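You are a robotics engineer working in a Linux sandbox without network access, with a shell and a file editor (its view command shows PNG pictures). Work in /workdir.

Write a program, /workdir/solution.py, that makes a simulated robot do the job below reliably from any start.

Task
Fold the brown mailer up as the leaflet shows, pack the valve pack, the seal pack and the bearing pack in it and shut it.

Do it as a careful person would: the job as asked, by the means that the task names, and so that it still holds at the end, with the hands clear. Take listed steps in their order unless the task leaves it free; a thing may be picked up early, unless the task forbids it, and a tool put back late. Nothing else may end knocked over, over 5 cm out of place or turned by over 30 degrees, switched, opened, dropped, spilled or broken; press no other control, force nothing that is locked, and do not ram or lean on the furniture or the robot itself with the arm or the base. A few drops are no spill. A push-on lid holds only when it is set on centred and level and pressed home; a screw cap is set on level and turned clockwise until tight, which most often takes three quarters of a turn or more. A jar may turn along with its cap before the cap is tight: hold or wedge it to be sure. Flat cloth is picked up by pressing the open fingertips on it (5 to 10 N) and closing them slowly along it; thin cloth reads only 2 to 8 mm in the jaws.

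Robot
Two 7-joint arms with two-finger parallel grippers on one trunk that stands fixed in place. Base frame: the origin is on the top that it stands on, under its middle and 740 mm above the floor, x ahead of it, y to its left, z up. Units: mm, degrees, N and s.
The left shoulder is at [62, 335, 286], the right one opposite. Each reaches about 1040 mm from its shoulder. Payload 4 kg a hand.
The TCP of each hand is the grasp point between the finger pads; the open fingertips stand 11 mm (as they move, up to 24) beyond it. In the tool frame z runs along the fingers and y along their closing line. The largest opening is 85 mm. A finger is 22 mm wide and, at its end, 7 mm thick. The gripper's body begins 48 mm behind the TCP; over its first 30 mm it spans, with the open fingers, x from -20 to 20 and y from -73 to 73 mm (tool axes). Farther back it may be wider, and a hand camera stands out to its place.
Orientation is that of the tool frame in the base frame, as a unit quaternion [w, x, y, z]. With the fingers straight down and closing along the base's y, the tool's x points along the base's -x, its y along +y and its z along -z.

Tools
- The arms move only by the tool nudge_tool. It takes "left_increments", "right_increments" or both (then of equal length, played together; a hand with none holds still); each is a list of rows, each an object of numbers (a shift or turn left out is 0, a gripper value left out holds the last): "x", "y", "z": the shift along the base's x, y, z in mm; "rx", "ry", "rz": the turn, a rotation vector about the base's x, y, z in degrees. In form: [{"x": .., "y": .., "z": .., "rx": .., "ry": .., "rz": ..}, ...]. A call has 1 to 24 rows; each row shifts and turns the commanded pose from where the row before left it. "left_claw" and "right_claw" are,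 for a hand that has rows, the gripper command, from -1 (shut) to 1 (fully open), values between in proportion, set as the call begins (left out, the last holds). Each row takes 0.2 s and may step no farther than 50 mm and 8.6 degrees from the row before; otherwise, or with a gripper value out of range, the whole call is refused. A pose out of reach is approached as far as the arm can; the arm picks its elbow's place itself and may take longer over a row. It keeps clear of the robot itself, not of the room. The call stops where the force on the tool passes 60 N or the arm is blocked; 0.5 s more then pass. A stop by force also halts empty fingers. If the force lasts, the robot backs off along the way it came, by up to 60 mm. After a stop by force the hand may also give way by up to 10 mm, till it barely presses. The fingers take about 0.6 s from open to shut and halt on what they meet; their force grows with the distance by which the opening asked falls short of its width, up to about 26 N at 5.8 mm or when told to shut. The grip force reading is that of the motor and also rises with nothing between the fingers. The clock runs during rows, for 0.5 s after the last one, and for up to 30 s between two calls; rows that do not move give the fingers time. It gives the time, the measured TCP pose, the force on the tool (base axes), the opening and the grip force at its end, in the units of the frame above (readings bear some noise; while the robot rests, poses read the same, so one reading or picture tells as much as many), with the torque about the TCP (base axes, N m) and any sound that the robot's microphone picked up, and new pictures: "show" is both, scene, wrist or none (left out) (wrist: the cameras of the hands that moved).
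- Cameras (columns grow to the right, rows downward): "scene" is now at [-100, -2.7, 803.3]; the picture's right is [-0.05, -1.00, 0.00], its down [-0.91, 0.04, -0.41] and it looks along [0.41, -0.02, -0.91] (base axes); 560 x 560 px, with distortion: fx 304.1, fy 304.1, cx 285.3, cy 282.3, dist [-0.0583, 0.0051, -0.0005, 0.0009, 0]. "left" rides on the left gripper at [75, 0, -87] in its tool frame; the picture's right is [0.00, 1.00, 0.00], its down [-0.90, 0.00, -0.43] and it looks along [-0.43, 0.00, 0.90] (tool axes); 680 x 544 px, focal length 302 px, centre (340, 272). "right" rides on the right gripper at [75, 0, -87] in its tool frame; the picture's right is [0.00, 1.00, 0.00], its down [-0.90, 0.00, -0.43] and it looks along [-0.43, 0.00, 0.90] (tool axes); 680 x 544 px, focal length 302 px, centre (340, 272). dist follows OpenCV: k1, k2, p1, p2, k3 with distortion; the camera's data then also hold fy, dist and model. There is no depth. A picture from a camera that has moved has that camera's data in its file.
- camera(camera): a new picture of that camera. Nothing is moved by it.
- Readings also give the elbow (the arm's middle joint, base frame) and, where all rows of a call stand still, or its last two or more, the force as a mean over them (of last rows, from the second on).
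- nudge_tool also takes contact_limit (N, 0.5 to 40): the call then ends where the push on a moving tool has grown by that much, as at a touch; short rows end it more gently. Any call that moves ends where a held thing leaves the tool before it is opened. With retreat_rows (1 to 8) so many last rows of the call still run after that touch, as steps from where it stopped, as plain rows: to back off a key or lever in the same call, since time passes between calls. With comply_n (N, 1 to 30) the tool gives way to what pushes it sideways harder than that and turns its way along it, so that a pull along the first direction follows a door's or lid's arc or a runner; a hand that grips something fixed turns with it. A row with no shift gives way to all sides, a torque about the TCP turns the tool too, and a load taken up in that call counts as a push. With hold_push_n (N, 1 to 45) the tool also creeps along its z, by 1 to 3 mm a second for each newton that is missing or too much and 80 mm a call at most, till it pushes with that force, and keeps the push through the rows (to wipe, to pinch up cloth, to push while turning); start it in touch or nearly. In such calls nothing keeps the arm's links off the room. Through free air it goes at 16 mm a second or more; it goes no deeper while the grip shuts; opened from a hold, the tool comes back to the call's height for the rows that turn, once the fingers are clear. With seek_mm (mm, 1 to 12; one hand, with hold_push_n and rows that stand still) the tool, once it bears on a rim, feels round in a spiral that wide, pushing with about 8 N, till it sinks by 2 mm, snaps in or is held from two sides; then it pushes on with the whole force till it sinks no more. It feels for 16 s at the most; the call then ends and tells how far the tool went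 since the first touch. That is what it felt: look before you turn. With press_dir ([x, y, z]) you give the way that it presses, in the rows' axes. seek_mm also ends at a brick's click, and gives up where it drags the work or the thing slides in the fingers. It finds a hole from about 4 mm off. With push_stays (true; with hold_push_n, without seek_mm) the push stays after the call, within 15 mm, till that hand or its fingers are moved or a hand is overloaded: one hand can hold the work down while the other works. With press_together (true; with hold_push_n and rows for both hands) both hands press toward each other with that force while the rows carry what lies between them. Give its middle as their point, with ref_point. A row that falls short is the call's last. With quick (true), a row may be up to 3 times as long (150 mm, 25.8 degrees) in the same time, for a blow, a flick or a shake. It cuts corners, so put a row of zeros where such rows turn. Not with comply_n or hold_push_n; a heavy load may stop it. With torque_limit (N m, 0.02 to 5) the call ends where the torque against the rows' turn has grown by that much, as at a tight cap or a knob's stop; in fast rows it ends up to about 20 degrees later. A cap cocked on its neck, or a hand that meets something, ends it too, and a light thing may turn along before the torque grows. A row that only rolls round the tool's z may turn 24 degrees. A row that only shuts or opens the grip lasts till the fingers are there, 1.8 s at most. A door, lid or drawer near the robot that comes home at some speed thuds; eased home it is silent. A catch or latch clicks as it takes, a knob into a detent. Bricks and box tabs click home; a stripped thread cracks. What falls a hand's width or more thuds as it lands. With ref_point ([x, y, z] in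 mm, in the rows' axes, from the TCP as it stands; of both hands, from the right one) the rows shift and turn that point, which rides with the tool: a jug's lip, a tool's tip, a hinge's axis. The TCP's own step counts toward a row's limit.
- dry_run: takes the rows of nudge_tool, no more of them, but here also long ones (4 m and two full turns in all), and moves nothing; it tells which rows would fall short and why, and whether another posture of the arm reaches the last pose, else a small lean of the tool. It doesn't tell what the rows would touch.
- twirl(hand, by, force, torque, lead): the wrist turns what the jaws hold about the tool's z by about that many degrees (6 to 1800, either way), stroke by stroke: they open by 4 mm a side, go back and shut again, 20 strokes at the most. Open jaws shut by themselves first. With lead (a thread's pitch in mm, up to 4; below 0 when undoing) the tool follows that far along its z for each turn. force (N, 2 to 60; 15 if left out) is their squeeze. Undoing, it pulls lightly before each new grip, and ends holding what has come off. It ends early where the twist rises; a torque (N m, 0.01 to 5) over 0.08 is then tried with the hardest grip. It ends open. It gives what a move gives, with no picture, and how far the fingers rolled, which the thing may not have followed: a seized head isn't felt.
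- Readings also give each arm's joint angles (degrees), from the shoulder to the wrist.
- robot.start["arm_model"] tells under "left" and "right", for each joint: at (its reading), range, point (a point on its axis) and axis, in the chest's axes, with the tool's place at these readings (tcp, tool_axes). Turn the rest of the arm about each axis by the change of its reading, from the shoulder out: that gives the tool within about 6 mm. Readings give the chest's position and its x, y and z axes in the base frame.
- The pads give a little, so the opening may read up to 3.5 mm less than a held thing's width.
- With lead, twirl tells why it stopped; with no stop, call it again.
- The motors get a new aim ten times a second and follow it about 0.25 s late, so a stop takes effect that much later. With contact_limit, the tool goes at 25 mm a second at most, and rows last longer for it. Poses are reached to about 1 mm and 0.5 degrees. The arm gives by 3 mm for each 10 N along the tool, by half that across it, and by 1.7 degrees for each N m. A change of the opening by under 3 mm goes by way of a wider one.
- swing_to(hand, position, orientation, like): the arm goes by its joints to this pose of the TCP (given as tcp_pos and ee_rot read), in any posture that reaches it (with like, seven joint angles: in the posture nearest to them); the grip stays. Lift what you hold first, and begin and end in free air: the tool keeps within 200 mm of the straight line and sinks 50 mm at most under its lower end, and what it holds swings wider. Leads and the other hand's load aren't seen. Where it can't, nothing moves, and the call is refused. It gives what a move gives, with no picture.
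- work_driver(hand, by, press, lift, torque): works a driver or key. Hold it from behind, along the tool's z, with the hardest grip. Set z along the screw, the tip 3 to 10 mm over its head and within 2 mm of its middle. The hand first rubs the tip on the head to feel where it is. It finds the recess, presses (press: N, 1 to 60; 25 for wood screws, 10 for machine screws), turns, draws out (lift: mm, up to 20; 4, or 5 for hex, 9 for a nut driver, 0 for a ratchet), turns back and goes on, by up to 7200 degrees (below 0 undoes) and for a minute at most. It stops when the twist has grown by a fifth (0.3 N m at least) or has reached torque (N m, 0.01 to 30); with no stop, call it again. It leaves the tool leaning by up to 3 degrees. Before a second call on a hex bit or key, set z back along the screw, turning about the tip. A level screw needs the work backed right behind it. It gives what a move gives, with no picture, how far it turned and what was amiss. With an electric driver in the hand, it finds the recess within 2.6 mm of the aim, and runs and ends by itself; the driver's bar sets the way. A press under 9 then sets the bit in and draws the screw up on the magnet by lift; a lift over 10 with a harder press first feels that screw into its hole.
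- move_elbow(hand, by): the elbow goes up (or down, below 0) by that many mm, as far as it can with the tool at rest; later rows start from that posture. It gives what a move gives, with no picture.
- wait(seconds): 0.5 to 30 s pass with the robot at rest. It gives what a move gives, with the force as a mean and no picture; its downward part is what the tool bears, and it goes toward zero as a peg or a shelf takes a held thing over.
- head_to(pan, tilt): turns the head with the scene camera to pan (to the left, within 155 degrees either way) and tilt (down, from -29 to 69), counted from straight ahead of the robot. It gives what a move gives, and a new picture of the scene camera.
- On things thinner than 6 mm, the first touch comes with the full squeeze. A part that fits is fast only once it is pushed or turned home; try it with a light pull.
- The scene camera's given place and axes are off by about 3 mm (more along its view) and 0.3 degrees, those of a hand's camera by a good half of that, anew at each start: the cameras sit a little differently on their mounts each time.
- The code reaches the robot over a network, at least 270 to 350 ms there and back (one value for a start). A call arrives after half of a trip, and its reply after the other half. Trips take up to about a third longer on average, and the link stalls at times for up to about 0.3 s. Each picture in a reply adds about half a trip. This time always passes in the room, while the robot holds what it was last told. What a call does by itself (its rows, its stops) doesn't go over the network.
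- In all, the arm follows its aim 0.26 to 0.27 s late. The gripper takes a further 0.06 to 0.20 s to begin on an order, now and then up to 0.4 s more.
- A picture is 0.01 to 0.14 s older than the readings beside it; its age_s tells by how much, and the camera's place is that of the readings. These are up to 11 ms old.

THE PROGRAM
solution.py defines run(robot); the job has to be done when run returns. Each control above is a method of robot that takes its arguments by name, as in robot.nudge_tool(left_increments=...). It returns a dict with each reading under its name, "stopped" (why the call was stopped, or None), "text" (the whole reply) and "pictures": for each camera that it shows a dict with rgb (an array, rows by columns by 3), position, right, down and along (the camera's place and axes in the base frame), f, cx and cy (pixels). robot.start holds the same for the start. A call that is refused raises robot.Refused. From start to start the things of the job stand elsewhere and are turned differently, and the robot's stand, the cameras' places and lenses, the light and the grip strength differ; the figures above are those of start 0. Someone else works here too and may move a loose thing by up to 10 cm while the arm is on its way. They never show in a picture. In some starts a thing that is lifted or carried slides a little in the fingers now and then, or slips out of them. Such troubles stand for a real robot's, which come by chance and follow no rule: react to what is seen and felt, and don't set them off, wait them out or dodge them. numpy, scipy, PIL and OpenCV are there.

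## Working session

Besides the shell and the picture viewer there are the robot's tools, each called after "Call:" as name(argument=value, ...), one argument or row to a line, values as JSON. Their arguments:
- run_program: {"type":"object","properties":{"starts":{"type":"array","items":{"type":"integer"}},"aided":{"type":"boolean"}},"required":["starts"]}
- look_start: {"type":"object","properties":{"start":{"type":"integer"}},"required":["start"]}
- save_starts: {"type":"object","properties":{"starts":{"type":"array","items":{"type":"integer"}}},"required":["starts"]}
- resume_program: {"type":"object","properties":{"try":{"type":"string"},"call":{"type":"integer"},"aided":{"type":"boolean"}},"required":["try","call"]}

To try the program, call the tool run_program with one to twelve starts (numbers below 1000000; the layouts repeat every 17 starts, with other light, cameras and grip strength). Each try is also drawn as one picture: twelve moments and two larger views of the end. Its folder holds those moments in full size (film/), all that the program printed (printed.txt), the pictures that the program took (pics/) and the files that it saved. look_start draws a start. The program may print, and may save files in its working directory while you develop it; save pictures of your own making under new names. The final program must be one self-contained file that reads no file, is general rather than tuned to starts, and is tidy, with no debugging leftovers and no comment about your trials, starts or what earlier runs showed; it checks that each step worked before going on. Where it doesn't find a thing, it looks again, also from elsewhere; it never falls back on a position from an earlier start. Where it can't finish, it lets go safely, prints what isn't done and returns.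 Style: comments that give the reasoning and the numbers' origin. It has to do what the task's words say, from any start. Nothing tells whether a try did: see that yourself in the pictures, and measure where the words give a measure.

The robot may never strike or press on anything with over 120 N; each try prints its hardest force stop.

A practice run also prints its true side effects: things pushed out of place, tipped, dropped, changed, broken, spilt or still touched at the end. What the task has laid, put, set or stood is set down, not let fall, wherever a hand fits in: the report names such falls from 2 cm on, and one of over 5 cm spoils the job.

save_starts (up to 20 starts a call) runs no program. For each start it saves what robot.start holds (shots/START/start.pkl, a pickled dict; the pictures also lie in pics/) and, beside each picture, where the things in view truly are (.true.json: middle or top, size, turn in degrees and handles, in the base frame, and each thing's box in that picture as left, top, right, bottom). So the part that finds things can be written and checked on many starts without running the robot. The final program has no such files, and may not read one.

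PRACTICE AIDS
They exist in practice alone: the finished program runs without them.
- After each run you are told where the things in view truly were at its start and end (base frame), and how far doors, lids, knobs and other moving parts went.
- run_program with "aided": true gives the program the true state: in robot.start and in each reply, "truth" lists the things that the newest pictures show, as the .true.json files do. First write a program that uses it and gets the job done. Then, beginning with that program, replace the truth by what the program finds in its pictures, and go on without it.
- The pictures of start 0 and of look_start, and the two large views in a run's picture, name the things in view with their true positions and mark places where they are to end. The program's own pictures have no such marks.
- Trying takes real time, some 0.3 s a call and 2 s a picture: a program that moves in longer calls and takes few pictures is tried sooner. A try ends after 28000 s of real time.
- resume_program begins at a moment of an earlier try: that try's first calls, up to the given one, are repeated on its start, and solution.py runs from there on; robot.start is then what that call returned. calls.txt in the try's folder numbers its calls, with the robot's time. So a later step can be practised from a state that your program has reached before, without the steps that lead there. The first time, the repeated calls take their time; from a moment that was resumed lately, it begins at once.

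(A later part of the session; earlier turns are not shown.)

```bash
cd /workdir && sed -n 320,610p dev/job.py
```

```text
    def roll_inner_walls(self):
        """Each of a wall's two tabs clicks home. Failing the clicks, a wall that stays upright by itself is locked too."""
        for s in (1, -1):
            self.rig.clicks = 0
            for _ in range(5):
                if self.scene.box.folds["outer", s] < 25:
                    self.raise_outer_wall(s)
                upright = self.attempt(self.roll, s).folds["outer", s] > 82
                if self.rig.clicks >= 2:
                    break
                if upright and self.seems_locked(s):
                    break
            else:
                raise Trouble("an inner wall does not stay in its slots")

    def seems_locked(self, s):
        """Whether the wall, seen with the hands out of the way, looks as it does when locked."""
        scene = self.scene
        self.stand_back()
        box, doubts = scene.look(), dict(scene.doubts)
        if box.folds["outer", s] > 82:
            self.expect_locked(s)
            scene.look()
            if not scene.in_doubt:
                return True
        scene.box, scene.doubts = box, doubts
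        return False

    def expect_locked(self, s):
        self.scene.expect(UPRIGHT | {"back": 87} | {ear: min(self.scene.box.folds[ear], 100) for ear in EARS}, 3)
        self.scene.expect(side_folds(s, 90, 180) | {ear: 90 for ear in EARS if ear[1] == s}, LOCKED)

    def roll(self, s):
        rig, scene = self.rig, self.scene
        free = scene.box
        # The other hand may have brushed these walls.
        scene.doubts |= {("outer", s): MOVED, ("inner", s): MOVED}
        hand, _, path = self.begin(rolling, s)
        helper, scene.box = OTHER[hand], self.before
        if min(scene.box.folds[name] for name in UPRIGHT) < 80:
            self.let_walls_out(helper, free)
            raise Slip("the long walls were not drawn upright")
        _, bending, closing, (*pinching, pinch) = split(path, 1, len(BENDING) + 1, len(CLOSING) - 1)
        level = rig.pose(helper)[0][2]
        try:
            for poses, jaws in [(bending, None), (closing, None), *(([pose] * 2, jaws) for pose, jaws in zip(pinching, ROLL_JAWS[1:]))]:
                rig.stroke(hand, poses, jaws, step=15)
                if level - rig.pose(helper)[0][2] > 8:
                    raise Slip("the box has slipped from under the other hand")
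                if np.linalg.norm(rig.force(hand)) > 25 or rig.width(hand) > rig.opening[hand] + 9:
                    raise Slip("the inner wall has caught on something")
            if not free.rolled():
                # From 91 degrees on, the long walls' corners would catch the side wall's top: the ears are let go.
                rig.move(helper, [shifted(rig.pose(helper), mm * W) for mm in (2, 4, 6)], rig.width(helper) + 15)
            for _ in range(3):
                if self.press_home(hand, pinch):
                    break
                rig.move(hand, [shifted(pinch, 2 * W)] * 2, ROLL_JAWS[-2])
        finally:
            # A wall that is not locked springs open, and would wedge itself between jaws of 67 mm or less.
            at, (jaws, rows) = rig.pose(hand), (rig.width(hand) + 16, 2) if rig.clicks >= 2 else (85, 6)
            rig.move(hand, [shifted(at, 4 * W)] * rows + [shifted(at, 80 * W - 12 * free.axes[:, 1])], jaws)
            if rig.clicks >= 2:
                self.expect_locked(s)
            else:
                scene.expect(side_folds(s, 55, 100))
                self.let_walls_out(helper, free)

    def let_walls_out(self, hand, free):
        """The hand on the ears goes back the way it came, so that it drags none of them along."""
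        if not free.rolled():
            for pose, jaws in list(zip(self.hold.poses, self.hold.jaws))[-2::-1]:
                self.rig.move(hand, [shifted(self.scene.box.place(pose), 3 * W)], jaws, step=15)
            self.scene.expect({name: free.folds[name] for name in self.hold.folds})

    def press_home(self, hand, pinch):
        """Only a full pinch brings the tabs over their slots, but it also jams them: the jaws ease while the palm presses."""
        rig = self.rig
        rig.stroke(hand, [pinch] * 2, 0)
        if not 7 < rig.width(hand) < 14 or rig.force(hand)[2] > 28:
            raise Slip("the jaws did not close on the three layers of card")
        for jaws in (0, 6, 9.5):
            rig.move(hand, [rig.aim[hand]], jaws, rest=6, hold_push_n=45, press_dir=[0, 0, -1])
            if rig.clicks >= 2:
                return True
        return False

    # -- packs

    def clear_way(self, work, tip):
        """Set packs aside that the card would sweep along, or that lie where the hands will work."""
        scene = self.scene
        box = scene.box
        way = self.chooser.direct_way(box, tip) or (self.chooser.swing(box, tip) or [[]])[-1]
        self.taken = swept_by([box, *way, *towed(tip, work)], 12) | swept_by([work.folded({"back": 90})], 40)
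        for name in list(scene.packs) * 3:
            if name in scene.packs and read(self.taken, scene.packs[name].points()).any():
                with contextlib.suppress(Slip):
                    self.carry(name, self.spare_places)
                if name not in scene.packs:
                    scene.search(name)
                scene.look()

    def spare_places(self, name):
        others = [pack.footprint(15) for other, pack in self.scene.packs.items() if other != name]
        return self.chooser.spare_places(self.scene.packs[name], self.taken | painted(others))

    def berths(self, name):
        return [berth(self.scene.box, name, self.scene.packs[name].size[1])]

    def pack_all(self):
        for name in BERTHS:
            self.pack(name)

    def pack(self, name):
        """A pack that no arm can both grip and set in its berth is first moved to where it can be gripped upright."""
        scene = self.scene
        for _ in range(7):
            if name not in scene.packs and not scene.search(name):
                raise Trouble(f"the {name} is nowhere in sight and in reach")
            if stowed(scene.packs[name], scene.box):
                del scene.packs[name]
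                return
            with contextlib.suppress(Slip):
                self.put_back()
                if not (self.carry(name, self.berths) or self.carry(name, self.spare_places)):
                    scene.rule_out(name)
        raise Trouble(f"the {name} could not be brought into the box")

    def reach_over(self, name, targets):
        """Hover over a pack and see it from there; gives the hand, its grasp and the target, or None if no arm can move it."""
        rig, scene = self.rig, self.scene
        for _ in range(4):
            pack = scene.packs[name]
            for hand, grasp, target in self.chooser.carries(pack, targets(name), scene.box)[:8]:
                over, above = (shifted(within(pose, grasp.poses[0]), HOVER * W) for pose in (pack.pose(), target))
                aside = rig.parked(OTHER[hand], rig.survey(hand, stack([over, above]), grasp.opening)[1])
                if (aside and rig.can_carry(hand, over, above, aside, scene.cloud(without=name))
                        and rig.go({hand: over, OTHER[hand]: aside}, scene.cloud(), {hand: grasp.opening})):
                    break
            else:
                return None
            seen = scene.search(name, pack)
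            if not seen:
                break
            # A pack looks the same from both ends.
            spin = wrap(2 * (seen.yaw - pack.yaw)) / 2
            scene.packs[name] = seen._replace(yaw=pack.yaw + spin)
            if seen.size == pack.size and abs(spin) < 15 and np.linalg.norm(within(seen.pose(), grasp.poses[0])[0] - rig.pose(hand)[0] + HOVER * W) < 25:
                return hand, grasp, target
        raise Slip(f"the {name} was lost from sight")

    def carry(self, name, targets):
        """Move a pack to one of these targets. False if no arm can."""
        rig, scene = self.rig, self.scene
        if not (found := self.reach_over(name, targets)):
            return False
        hand, grasp, target = found
        pack, width = scene.packs.pop(name), grasp.jaws[0]
        take = within(pack.pose(), grasp.poses[0])

        def check():
            if abs(rig.width(hand) - width) > 8:
                raise Slip(f"the {name} is not in the hand")

        def bring(place, in_box):
            if not rig.go({hand: shifted(within(place, grasp.poses[0]), HOVER * W)}, scene.cloud()):
                raise Slip(f"there is no way for the {name}")
            if in_box:
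                berth_in_box = scene.box.local(place)
                place = scene.look().place(berth_in_box)
            down = within(place, grasp.poses[0])
            rig.stroke(hand, [shifted(down, 68 * W)])
            check()
            if not self.lower(hand, down[0][2]):
                rig.move(hand, [shifted(down, HOVER * W)])
                raise Slip(f"the {name} does not get down to its place")
            rig.laden.discard(hand)
            # Where it was set down as planned, it need not be looked for.
            if rig.width(hand) > 12:
                (x, y, _), axes = place
                scene.packs[name] = pack._replace(x=x, y=y, yaw=np.degrees(np.arctan2(axes[1, 0], axes[0, 0])))

        try:
            rig.stroke(hand, [shifted(take, 28 * W)], step=30)
            rig.stroke(hand, [take], step=5, contact_limit=6)
            rig.move(hand, [take] * 2, 0)
            rig.gripping.add(hand)
            rig.laden.add(hand)
            check()
            rig.stroke(hand, [shifted(take, HOVER * W)], step=30)
            check()
            try:
                bring(target, targets == self.berths)
            except Slip:
                check()
                bring(pack.pose(), False)
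        finally:
            if hand in rig.laden and rig.width(hand) > 12:
                self.lower(hand)
            rig.gripping.discard(hand)
            rig.laden.discard(hand)
            at = rig.pose(hand)
            rig.move(hand, [at] * 2 + [shifted(drawn(at, 25), 60 * W)], width + 10)
        return True

    def lower(self, hand, level=np.inf):
        """Lower what the hand holds till it bears on something. False if that is more than a pack's height over the level."""
        rig = self.rig
        for _ in range(2):
            height = rig.point(hand, reach(rig.width(hand)) * W)[2]
            if rig.move(hand, [shifted(rig.aim[hand], (2 - height) * W)], step=5, contact_limit=3) == "out of reach":
                rig.raise_elbow(hand, 0)
            elif rig.pose(hand)[0][2] < level + 22:
                return True
        return False

    # -- the lid

    def fold_flaps(self):
        for s in (1, -1):
            self.insist(("wing", s), 81, 72, self.fold_wing, s)
        self.insist("tuck", 45, 35, self.bend, tuck_folding)

    def fold_wing(self, s):
        """The finger goes on till the crease resists, and waits there while the card creeps."""
        rig = self.rig
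        hand, _, path = self.begin(wing_folding, s)
        rig.stroke(hand, path[1:-3])
        rig.move(hand, [shifted(path[-4], -10 * self.before.axes @ self.before.panel("lid")[0][:, 2])], step=2, contact_limit=3.5)
        rig.wait(CREEP)
        rig.stroke(hand, path[-3:])

    def shut_lid(self):
        """With its tuck flap outside the front wall the lid springs back to 60 degrees or less, so one that stays lower has it inside."""
        for _ in range(8):
            down = lid_down(self.scene.box)
            if down > 85:
                return
            if down < 30:
                self.attempt(self.push_lid)
            elif down < 68:
                self.attempt(self.shut)
            else:
                self.attempt(self.push_lid, 94, 91)
        raise Trouble("the lid does not stay shut")

    def push_lid(self, *angles):
        rig = self.rig
        hand, _, path = self.begin(lid_lowering, *angles)
        try:
            for poses, rest in zip(split(path[1:-2], 3, 3), (0, 0, 10)):
                self.check_hold(hand)
                rig.stroke(hand, poses, step=15, rest=rest, contact_limit=12)
            rig.stroke(hand, path[-2:])
        except Slip:
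            rig.move(hand, [shifted(rig.pose(hand), 20 * W)])
            raise

    def shut(self):
        rig = self.rig
        hand, _, path = self.begin(shutting)
        bending, entering, closing = split(path, 8, 2)
        try:
            rig.stroke(hand, bending, step=15)
            self.check_hold(hand)
            rig.stroke(hand, entering, contact_limit=8)
            rig.stroke(hand, closing, step=15, rest=5)
        finally:
            rig.move(hand, [shifted(rig.pose(hand), 60 * W)], step=12)


STAGES = [("raise the front and back walls", Job.raise_long_walls), ("fold the ears in", Job.fold_ears),
          ("raise the outer walls", Job.raise_outer_walls), ("roll the inner walls into their slots", Job.roll_inner_walls),
          ("pack the three packs", Job.pack_all), ("fold the lid's wings and tuck flap", Job.fold_flaps),
          ("shut the lid", Job.shut_lid)]


def run(robot):
    job = Job(robot)
    for k, (_, stage) in enumerate(STAGES):
        try:
            stage(job)
        except (Trouble, robot.Refused) as why:
            print(f"Stopped: {why}. Not done: " + "; ".join(name for name, _ in STAGES[k:]) + ".")
            break
    if job.scene.box:
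        job.stand_back()
```

```bash
cd /workdir && cat dev/place.py; cat dev/dbg.py
```

```text
# ---------------------------------------------------------------- choosing

# The wrist's place among an arm's balls, and the height from which a pack is approached.
WRIST, HOVER = 20, 85.0
Pairing = collections.namedtuple("Pairing", "score hand plan hold", defaults=[None])
# Room (mm) to leave round the card: as planned, and when the mailer turns out a little otherwise. Obstacles are drawn 8 mm too big.
AT_A_PINCH = (8, -6)
# The poses of a tipping plan during which the other hand holds the back wall.
HELD = slice(2 + len(LEFT_OFF), 2 + len(LEFT_OFF) + len(TIP_UP))
Tow = collections.namedtuple("Tow", "grip way aside")


def twist(plan, hold):
    """Cost of pushing past the holding finger: the blank turns under it at about 0.9 N m."""
    if plan.push is None:
        return 0
    lever = np.cross(plan.poses[1][0] - hold.poses[-1][0], plan.push)[2]
    return (BITE_N * lever / 220) ** 2


class Chooser:
    """Picks the plans that the arms can follow in this room, and the places on the table where they can."""

    def __init__(self, rig, room):
        self.rig, self.room = rig, room
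        flat = Mailer(0, 0, 0)
        self.prising, self.tipping = prising_up(flat, "front"), tipping(flat)
        self.grips = [Pairing(0, hand, plan) for plan in front_grips(flat.folded({"back": 76})) for hand in HANDS]

    def ranked(self, hand, plans, paths):
        """(score, plan, balls) for the plans whose stacked paths this arm can follow, best first."""
        if not plans:
            return []
        arm = self.rig.arms[hand]
        room, balls = self.rig.survey(hand, paths, plans[0].opening)
        room = np.minimum(room.min(1), 30)
        way = np.abs(arm.joints((paths[0][:, 0], paths[1][:, 0])) - arm.joints(self.rig.aim[hand])).max(1)
        score = room - [plan.cost for plan in plans] - way / 40
        return [(score[k], plans[k], balls[k]) for k in np.argsort(-score) if room[k] > 0]

    def pairings(self, step, box, held=lambda hand, hold: False, shared=slice(None)):
        """The ways in which one arm works while the other holds (through the shared part of the plan), best first."""
        # A press beyond the table's edge would tip the mailer.
        holding = [hold for hold in step.holds if self.room.table.inside(box.to_base(hold.poses[-1][0])) > 12]
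        if not (step.plans and holding):
            return []
        paths, rests = placed(box, [plan.poses for plan in step.plans]), placed(box, [hold.poses[-1:] for hold in holding])
        found = []
        for hand in HANDS:
            helps = self.ranked(OTHER[hand], holding, rests)
            if not helps:
                continue
            still = np.array([balls[0] for *_, balls in helps])
            for score, plan, balls in self.ranked(hand, step.plans, paths)[:12]:
                gaps = ball_gap(still, balls[shared][::-2])
                # Crossed wrists can trap each other between the card and the post.
                crossed = (still[:, WRIST, 1] - balls[shared][:, WRIST, 1].mean()) * (1 if hand == "left" else -1)
                options = [Pairing(score + own - 30 + min(g - 25, 0) + 12 * held(OTHER[hand], hold) - twist(plan, hold)
                                   - max(c + 30, 0) / 6, hand, plan, hold)
                           for (own, hold, _), g, c in zip(helps, gaps, crossed) if g > 2]
                found += sorted(options, key=lambda option: -option.score)[:1]
        return sorted(found, key=lambda option: -option.score)

    def card_gap(self, states):
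        """Least distance from the card to the fixed things. Flat, it slides under the post and the arms' feet."""
        points = np.vstack([state.to_base(state.points()[::5]) for state in states])
        raised = points[points[:, 2] > 15]
        feet = cdist(raised[:, :2], [arm.shoulder[:2] for arm in self.rig.arms.values()]) - 55
        return min(self.room.gap(points).min(), post_gap(raised).min(initial=99), feet.min(initial=99))

    def can_slide(self, way, spare=8):
        """Whether the card stays well on the table and keeps clear, or as clear as it starts."""
        return (all(self.room.table.inside(state.to_base(MIDDLE)) > 25 for state in way)
                and self.card_gap(way[1:]) > min(self.card_gap(way[:1]) - 1, spare))

    def work_places(self):
        """Places for the folding, easiest first, as a rehearsal finds; the search grows less choosy as it goes on.

        Both arms reach all sides best with the lid toward the robot, 345 mm out."""
        steps = list(rehearsal())
        shapes, found = [box for box, _ in steps[::4]], []
        pressed = [(u, v, 0) for u in (-FLOOR_U, FLOOR_U) for v in (-20, FLOOR_V)]
        places = sorted(itertools.product(range(285, 426, 20), range(-320, 321, 40), range(42, 139, 12)),
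                        key=lambda place: np.linalg.norm(np.subtract(place, (345, 0, 90)) * (2, 1, 3)))
        places = (place for place in places if self.room.table.inside(Mailer(*place).to_base(pressed)).min() > 0
                  and self.card_gap([shape.moved(*place) for shape in shapes]) > 8)
        least = 250
        for count, place in enumerate(places):
            loss = 0
            for k, (box, step) in enumerate(steps):
                loss += min((max(20 - way.score, 0) ** 2 / 20 for way in self.pairings(step, box.moved(*place))), default=np.inf)
                if loss > least:
                    steps.insert(0, steps.pop(k))
                    break
            else:
                least = loss
                found.insert(0, Mailer(*place))
            if least < 12 + count / 5:
                break
        return found

    def easier_place(self, step, box, work):
        """A place other than the mailer's own, at or near the work place, where the arms have room for this step."""
        places = [box.moved(work.x + x, work.y + y, work.yaw + spin)
                  for x, y, spin in itertools.product((0, -20, 20), (0, -25, 25), (0, -8, 8))]
        options = [(min(ways[0].score, 15) - apart(place, work) / 5, place) for place in places
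                   if apart(place, box) > 10 and self.can_slide([box, place]) and (ways := self.pairings(step, place))]
        return max(options, key=lambda option: option[0], default=(0, None))[1]

    def tips(self, box, least=0):
        """Pairings for tipping the floor here; the holding hand leaves when the floor stands upright."""
        return [way for way in self.pairings(self.tipping, box, shared=HELD) if way.score > least and any(self.waits(box, way))]

    def waits(self, box, way):
        """Places for the holding hand to wait in while the other goes on tipping."""
        return self.rig.asides(OTHER[way.hand], self.rig.survey(way.hand, box.place(stack(way.plan.poses[HELD.stop:])), 0)[1])

    def can_leave(self, box, way):
        """Whether the holding hand finds a way out past the upright floor and the other arm."""
        upright = tipping_states(box)[len(TIP_UP) - 1]
        other = self.rig.survey(way.hand, box.place(stack(way.plan.poses[HELD][-1:])), 0)[1]
        return any(self.rig.free_path(OTHER[way.hand], box.place(way.hold.poses[0]), aside, other, upright.to_base(upright.points()), 0)
                   for aside in itertools.islice(self.waits(box, way), 2))

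    def tipping_places(self, work):
        """Places for tipping the floor and the best way at each, nearest first: the lid, rising with it, has to miss the post."""
        states = tipping_states(work)[-7:]
        places = [Mailer(*work.to_base((u, v, 0))[:2], work.yaw + spin)
                  for u in range(-280, 281, 35) for v in range(-90, 121, 15) for spin in range(-75, 76, 15)]
        for box in sorted(places, key=lambda box: apart(box, work)):
            way = [state.moved(box.x, box.y, box.yaw) for state in states]
            if (self.room.table.inside(box.to_base([(-FLOOR_U, 50, 0), (FLOOR_U, 50, 0)])).min() > 10
                    and self.card_gap(way[1:3]) > 10 and self.card_gap(way) > 10
                    and (tips := self.tips(box)) and self.tow(way[-1], work, self.grips)):
                yield box, tips[0]

    def places(self, box):
        """Where to do the folding and where to tip the floor: the easier and the shorter the ways, the better."""
        for work in self.work_places():
            options = []
            for tip, way in self.tipping_places(work):
                options.append((min(way.score, 14) - apart(tip, work) / 25 - apart(tip, box) / 100, tip, way))
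                if way.score >= 14 or len(options) > 24:
                    break
            for _, tip, way in sorted(options, key=lambda option: -option[0])[:8]:
                if self.can_leave(tip, way):
                    return work, tip
        raise Trouble("there is no room to work on the mailer")

    def tow(self, box, goal, grips, spares=(8,)):
        """The first way found of drawing the blank to the goal by its front wall with one of these grips."""
        bows = [(0, 0)] + [far * heading(deg)[:2] for far in (50, 110) for deg in range(0, 360, 45)]
        for spare, bow, long_way in itertools.product(spares, bows, (False, True)[:1 + (abs(wrap(goal.yaw - box.yaw)) > 140)]):
            way, options = towed(box.folded({"front": CARRIED}), goal, bow, long_way), []
            for grip in grips if self.can_slide(way, spare) else []:
                approach, carrying, *leaving = grip.plan.poses[:2 + len(LEFT_OFF)]
                path = [box.place(approach), *(state.place(carrying) for state in way), *map(goal.place, leaving)]
                for score, _, balls in self.ranked(grip.hand, [grip.plan], tuple(part[None] for part in stack(path))):
                    options.append((score + grip.score, score, grip, balls))
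            for _, score, grip, balls in sorted(options, key=lambda option: -option[0]):
                aside = self.rig.parked(OTHER[grip.hand], balls)
                if aside and score > spare - 8:
                    return Tow(grip, way, aside)

    def hauls(self, box, tip, work):
        """Tows to try in turn. On the way to the tipping place, grips that also serve there come first."""
        for grips in [self.grips] if tip is None else [self.tips(tip, -12), self.grips if apart(box, tip) > 20 else []]:
            for _ in range(4):
                tow = grips and self.tow(box, tip or work, grips, AT_A_PINCH)
                if not tow:
                    break
                if not tow.grip.hold or self.can_leave(tip, tow.grip):
                    yield tow
                grips = [grip for grip in grips if grip is not tow.grip]

    def direct_way(self, box, goal):
        """The states of a tow to the goal, if the front wall is up or can be prised up here."""
        if box.folds["front"] < 40:
            lifted = [box.folded({"front": a}) for a in (40, 80, 115)]
            if self.card_gap(lifted) < min(self.card_gap([box]) - 1, 4) or not self.pairings(self.prising, box):
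                return None
        tow = self.tow(box, goal, self.grips)
        return tow and tow.way

    def swing(self, box, goal):
        """(pivot, angle, states) for a turn of the flat blank after which it can be towed, or at least lies nearer."""
        pivots = [(u, v) for u in (-80, 0, 80) for v in (-40, 30, 100, 170, 235)] + [(u, 0) for u in (-205, -145, 145, 205)]
        turns = []
        for pivot, sense in itertools.product(pivots, (1, -1)):
            way = [box]
            for angle in range(10 * sense, 151 * sense, 10 * sense):
                way = way + [swung(box, pivot, angle)]
                if not self.can_slide([box, way[-1]]):
                    break
                turns.append((pivot, angle, way))
        nearer = None
        for pivot, angle, way in sorted(turns, key=lambda item: apart(item[2][-1], goal))[:150]:
            onward = self.direct_way(way[-1], goal)
            if (onward or not nearer) and any(option.score > 0 for option in self.pairings(swinging(box, pivot, angle), box)):
                if onward:
                    return pivot, angle, way + onward
                nearer = pivot, angle, way
        return nearer

    def carries(self, pack, targets, box):
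        """(hand, grasp, target) for the ways of moving a pack to one of these poses, best first."""
        walls, options = box.to_base(box.points(without=["floor"])), []
        targets = [(rank, (place, axes @ turn(W, spin))) for rank, (place, axes) in enumerate(targets) for spin in (0, 180)]
        for hand, grasp, (rank, target) in itertools.product(HANDS, grasps(pack), targets):
            take, down = within(pack.pose(), grasp.poses[0]), within(target, grasp.poses[0])
            paths = [stack([shifted(pose, HOVER * W), pose]) for pose in (take, down)]
            room = min(self.rig.survey(hand, path, grasp.opening)[0].min() for path in paths)
            if room > 0 and hand_gap(down, grasp.jaws[0] + 10, walls) > -1 and hand_gap(take, grasp.opening, walls) > -1:
                joints = [self.rig.arms[hand].joints(pose) for pose in (take, down)]
                options.append((min(room, 30) - grasp.cost - abs(joints[0] - joints[1]).max() / 20 - rank, hand, grasp, target))
        return [option[1:] for option in sorted(options, key=lambda option: -option[0])]

    def spare_places(self, pack, taken):
        """Poses on the table, well clear of the taken cells, where a hand can grip the pack upright: near it, and rather in front."""
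        places = MAP[::8, ::8].reshape(-1, 2)
        places = places[(self.room.table.inside(places) > 70) & (read(cv2.distanceTransform(1 - taken, cv2.DIST_L2, 5), places) * CELL > 60)]
        found = []
        for x, y in sorted(places, key=lambda place: np.hypot(*(place - pack[:2])) + max(120 - place[0], 0)):
            for hand, arm in self.rig.arms.items():
                out = unit((x, y, 0) - arm.shoulder * (1, 1, 0))
                pose = np.array([x, y, 0]), frame(W, out)
                if self.rig.survey(hand, stack([put(pose[0] + w * W, frame(-W, out)) for w in (90, 8)]), 70)[0].min() > 25:
                    found.append(pose)
            if len(found) > 9:
                break
        return found


def apart(one, other):
    """How far the floor's farthest corner is from where it is in the other state."""
    corners = CORNERS * (FLOOR_U, FLOOR_V, 0)
    return np.linalg.norm(one.to_base(corners) - other.to_base(corners), axis=1).max()


def swept_by(states, mm):
    """The cells of the map within so many mm of the card in these states."""
    return grown(painted([face for state in states for face in state.faces()[::2]]), round(mm / CELL)).astype(np.uint8)


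def placed(box, paths):
    """Paths of equal length in the mailer frame as stacked poses in the base frame."""
    return box.place(tuple(map(np.array, zip(*map(stack, paths)))))


# ---- development helpers (not part of the final program)
import pickle, time, traceback, copy
np.set_printoptions(precision=1,suppress=True,linewidth=250)
MOCK=globals().get('MOCK',False)
OVERRIDE=globals().get('OVERRIDE',False)
NAMES={'front wall':'front','back wall':'back','lid':'lid','tuck flap':'tuck'}
for _s,_n in ((1,'right'),(-1,'left')):
    for _a,_b in (('front ear','front ear'),('back ear','back ear'),('outer wall','outer'),('wall top','top'),('inner wall','inner'),('lid wing','wing')): NAMES[f'{_n} {_a}']=(_b,_s)
def short(n): return n if isinstance(n,str) else ''.join(w[0] for w in n[0].split())+'+-'[n[1]<0]
class D: log=None; truth={}; fresh=set(); job=None; looks=[]; calls=0; brief=[]; seen={}; replies=[]; snaps={}
def say(*a,brief=False):
    line=' '.join(map(str,a))
    if D.log: D.log.write(line+'\n'); D.log.flush()
    if brief: D.brief.append(line)
def now(): return f"[{D.calls} {D.job.rig.reply['time_s']:.0f}s]"
class Rec:
    def __init__(s,r): s.r=r; s.start=r.start; s.Refused=r.Refused; s.note(r.start)
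    def note(s,x):
        if x.get('pictures'):
            for t in x.get('truth') or []:
                n=t['name'].replace('brown mailer ',''); D.truth[n]=t; D.fresh.add(n)
    def __getattr__(s,n):
        def f(**k):
            x=getattr(s.r,n)(**k); D.calls+=1; s.note(x)
            if not MOCK: D.replies.append((D.calls,n,k,{a:({c:{i:j for i,j in p.items() if i!='rgb'} for c,p in b.items()} if a=='pictures' and b else b) for a,b in x.items() if a!='arm_model'}))
            return x
        return f
def true_box(old):
    m=D.truth.get('brown mailer') if 'brown mailer' in D.fresh else None
    folds={NAMES[n]:t['now'] for n,t in D.truth.items() if n in NAMES and n in D.fresh}
    return (Mailer(*m['centre'][:2],m['yaw'],old.folds|folds) if m else old.folded(folds)),folds,m
def pack_box(b): return (b.x,b.y,b.yaw,dict(b.folds))
def tilt_of(p):
    a=p[1]; c=a[:,0]; return f"lean({np.degrees(np.arctan2(-a[0,2],-a[2,2])):.0f},{np.degrees(np.arcsin(np.clip(-a[1,2],-1,1))):.0f},{'+-'[int(c[np.abs(c[:2]).argmax()]<0)]}{'uv'[np.abs(c[:2]).argmax()]})@{(p[0]+a@END).round()}"
def wrapm(cls,name):
    def deco(f):
        old=getattr(cls,name); setattr(cls,name,lambda s,*a,**k: f(old,s,*a,**k))
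    return deco
FITS=[]
@wrapm(Eyes,'fit')
def _(old,s,*a,**k):
    f=old(s,*a,**k); FITS.append(f); return f
@wrapm(Scene,'look')
def _(old,s,*a,**k):
    if MOCK: return old(s,*a,**k)
    D.fresh=set(); del FITS[:]; c=D.calls; t=time.process_time()
    rec=dict(call=c,guess=pack_box(s.box),doubts=dict(s.doubts),mounts=s.eyes.mounts,doubt=s.eyes.doubt,levels=dict(s.eyes.levels))
    g=s.box; box=old(s,*a,**k); fit=next((f for f in FITS if f.box is box),FITS[-1]); T,folds,m=true_box(box)
    rec|=dict(fit=pack_box(box),true=pack_box(T),known=list(folds),floor=bool(m)); D.looks.append(rec)
    line=f"  look{now()} ({box.x:.0f},{box.y:.0f},{box.yaw:.0f}) shift {apart(g,box):.0f} edges {fit.edges} stray {fit.stray:.3f} n{len(FITS)} cpu {time.process_time()-t:.1f}"
    ch={n:a for n,a in box.folds.items() if abs(a-D.seen.get(n,0))>2.5 or rec['doubts'].get(n,0)>7}; D.seen|=ch
    line+=' '+' '.join(f"{short(n)}={a:.0f}"+(f"~{fit.spread[n]:.0f}" if fit.spread.get(n,0)>2.5 else '') for n,a in ch.items())
    if D.truth:
        bad={n:a for n,a in folds.items() if abs(a-box.folds[n])>3.5}
        line+=(f" | err {apart(T,box):.1f}"+(f" tilt {m['tilt']:.0f}" if m['tilt']>2 else '') if m else ' | nofloor')+''.join(f" {short(n)}:{box.folds[n]:.0f}/{a:.0f}" for n,a in bad.items())
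        if OVERRIDE:
            big={n:a for n,a in bad.items() if abs(a-box.folds[n])>9 and n[0]!='top' or n[0]=='top' and abs(a-box.folds[n])>25}
            if big or apart(T,box)>7:
                s.box=box=T.folded({n:0 for n in PANELS if n not in s.doubts and abs(T.folds[n])<6}); line+=' OVERRIDE'; D.brief.append(f'OVR{D.calls}')
    say(line); return box
@wrapm(Rig,'play')
def _(old,s,paths,*a,**k):
    r=old(s,paths,*a,**k); m=D.job.scene.box
    if m and not MOCK:
        extra=[l[:90] for l in s.reply['text'].split('\n') if any(w in l for w in ('sound','hear','click','reach','itself','crack'))]+[str(s.reply['stopped'])[:110]]*bool(s.reply['stopped'])
        say('   ',now(),*[f"{h[0]}{m.from_base(s.point(h,(0,0,reach(s.opening[h])))).round()} F{s.force(h)@m.axes} w{s.width(h)}" for h in paths],*extra)
    return r
@wrapm(Job,'approach')
def _(old,s,step):
    try: w=old(s,step)
    except Trouble as e:
        say('  approach failed:',e,len(step.plans),len(step.holds),[(round(p.score),p.hand) for p in s.chooser.pairings(step,s.scene.box)][:8]); raise
    say(f"  way{now()} {w.score:.0f}",w.hand,tilt_of(w.plan.poses[0]),'hold',tilt_of(w.hold.poses[-1])); return w
@wrapm(Chooser,'places')
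def _(old,s,box):
    t=time.process_time(); w,p=old(s,box); say('places',*[np.round([b.x,b.y,b.yaw]) for b in (box,w,p)],'cpu',round(time.process_time()-t)); return w,p
def pack_line(s,name):
    p=s.packs.get(name); t=D.truth.get(name) if name in D.fresh else None
    return f"{name} {p and np.round(p[:3])} {p and p.size} true {t and np.round([*t['centre'],t['yaw']])}"
@wrapm(Scene,'search')
def _(old,s,name,*a):
    D.fresh=set(); c=D.calls; r=old(s,name,*a); say('  search',now(),D.calls-c,pack_line(s,name)); return r
@wrapm(Job,'reach_over')
def _(old,s,*a):
    r=old(s,*a)
    if r: h,g,t=r; say('  grasp',h,g.jaws,tilt_of(g.poses[0]),'to',t[0].round())
    else: say('  no arm can move it')
    return r
@wrapm(Rig,'route')
def _(old,s,goals,*a):
    t=time.process_time(); r=old(s,goals,*a); t=time.process_time()-t
    if r is None:
        for h,p in goals.items():
            o=s.survey(OTHER[h],stack([s.pose(OTHER[h])]),0)[1]; say('   margins',h,s.margins(h,stack([s.pose(h)]),s.opening[h],o,a[0]),s.margins(h,stack([p]),s.opening[h],o,a[0]))
    if r is None or t>4: say('  route','FAILED' if r is None else 'slow',round(t),{h:p[0].round() for h,p in goals.items()})
    return r
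@wrapm(Scene,'survey')
def _(old,s):
    old(s)
    for n in PACK_SIZES: say(' ',pack_line(s,n))
    if not MOCK: pickle.dump(dict(table=vars(s.room.table),room={k:v for k,v in vars(s.room).items() if k!='table'},box=(s.box.x,s.box.y,s.box.yaw),packs={n:tuple(p) for n,p in s.packs.items()},reply={k:v for k,v in s.rig.reply.items() if k!='pictures'}),open('scene.pkl','wb'))
def action(name):
    @wrapm(Job,name)
    def _(old,s,*a):
        label=' '.join([name]+[getattr(x,'__name__',None) or (short(x) if isinstance(x,(str,tuple)) and name not in('drag','tip_floor') else str(x) if isinstance(x,int) else '') for x in a]).strip()
        if name=='tip_floor': say('  tip',round(a[0].score),a[0].hand,tilt_of(a[0].plan.poses[1]),'hold',tilt_of(a[0].hold.poses[-1]))
        say(label,now()); D.brief.append(label.replace(' pack','').replace(' ','_'))
        try: return old(s,*a)
        except Trouble as e: say('  !!',type(e).__name__,e,now()); D.brief.append(f'!!({str(e)[:50]})@{D.calls}'); raise
for _n in 'swing prise haul drag tip_floor overfold fold_ear bend roll carry fold_wing shut push_lid stand_back'.split(): action(_n)
@wrapm(Rig,'raise_elbow')
def _(old,s,h,*x):
    c,t=D.calls,s.reply['time_s']; off=lambda: np.linalg.norm(s.arms[h].elbow(s.arms[h].joints(s.pose(h)))-s.reply[h+'_elbow']); a=off(); p=s.pose(h)
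    old(s,h,*x)
    if D.calls>c or a>60: say('    elbow',now(),h,round(a),'->',round(off()),f"{s.reply['time_s']-t:.1f}s tool {gap(p,s.pose(h))[0]:.1f}",s.reply['stopped'] or '')
@wrapm(Rig,'take_posture')
def _(old,s,h,w):
    c,q=D.calls,s.angles(h); old(s,h,w)
    if D.calls>c and w>30: say('  !! swing_to',now(),h,q,s.angles(h)); D.brief.append(f'SWING@{D.calls}')
@wrapm(Rig,'right_wrist')
def _(old,s,h,c):
    if s.angles(h)[5]<0: say('  !! flipped',now(),h,s.angles(h)); D.brief.append(f'FLIP@{D.calls}')
    old(s,h,c)
@wrapm(Chooser,'easier_place')
def _(old,s,*a):
    t=time.process_time(); r=old(s,*a); say('  !! easier',r and np.round([r.x,r.y,r.yaw]),'cpu',round(time.process_time()-t)); return r
def snap(j):
    sc,r=j.scene,j.rig
    if MOCK or not sc.box: return
    D.snaps[D.calls]=dict(box=pack_box(sc.box),work=j.work and pack_box(j.work),doubts=dict(sc.doubts),packs={n:tuple(p) for n,p in sc.packs.items()},eyes=(sc.eyes.mounts,sc.eyes.doubt,dict(sc.eyes.levels)),
        rig={k:copy.deepcopy(getattr(r,k)) for k in 'aim opening pressing gripping laden'.split()},hold=j.hold and tuple(j.hold),reply={k:v for k,v in r.reply.items() if k!='pictures'})
    D.snaps['taken']=j.taken
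for _n in ('attempt','pack'):
    @wrapm(Job,_n)
    def _(old,s,*a):
        snap(s); return old(s,*a)
def restore(robot,folder,call):
    L=pickle.load(open(f'/workdir/runs/{folder}/log.pkl','rb')); d=L['snaps'][call]; S=pickle.load(open(f'/workdir/runs/{folder}/scene.pkl','rb')); pickle.dump(S,open('scene.pkl','wb'))
    robot.start=L['start']; D.calls=call
    j=Job(robot); sc,r=j.scene,j.rig; vars(r).update(d['rig']); r.reply=d['reply']; j.hold=d['hold'] and Plan(*d['hold']); j.taken=L['snaps']['taken']
    sc.room=Room.__new__(Room); vars(sc.room).update(S['room']); sc.room.table=Rectangle.__new__(Rectangle); vars(sc.room.table).update(S['table']); r.obstacles.append(lambda p: sc.room.gap(p))
    sc.box=sc.seen=Mailer(*d['box']); j.work=d.get('work') and Mailer(*d['work']); sc.doubts=d['doubts']; sc.packs={n:Pack(*p[:4]) for n,p in d['packs'].items()}; sc.eyes.mounts,sc.eyes.doubt,sc.eyes.levels=d['eyes']; j.chooser=Chooser(r,sc.room)
    return j
def resumed(robot):
    if robot.start['time_s']<1: return _plain(robot)
    near=lambda R: np.linalg.norm(np.subtract(pickle.load(open(f'/workdir/runs/{R[0]}/log.pkl','rb'))['snaps'][R[1]]['reply']['left_tcp_pos'],robot.start['left_tcp_pos']))
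    R=min(RESUME,key=near) if isinstance(RESUME,list) else RESUME
    j=restore(robot,*R[:2])
    try: R[2](j)
    except Trouble as e: print('Stopped',e)
    j.stand_back()
_plain=run
_run=resumed if 'RESUME' in globals() else run
_init=Job.__init__
def _keep(s,r): _init(s,r); D.job=s
Job.__init__=_keep
def run(robot):
    D.log=open(globals().get('LOG','log.txt'),'w'); t=time.process_time()
    try: _run(Rec(robot))
    except Exception: say(traceback.format_exc()); print(traceback.format_exc()[-900:])
    finally:
        if not MOCK: pickle.dump(dict(looks=D.looks,replies=D.replies,snaps=D.snaps,start={k:v for k,v in D.job.rig.robot.start.items() if k!='pictures'}),open('log.pkl','wb'))
        print(' '.join(D.brief[-globals().get('TAIL',8):]),now(),'cpu',round(time.process_time()-t))
```

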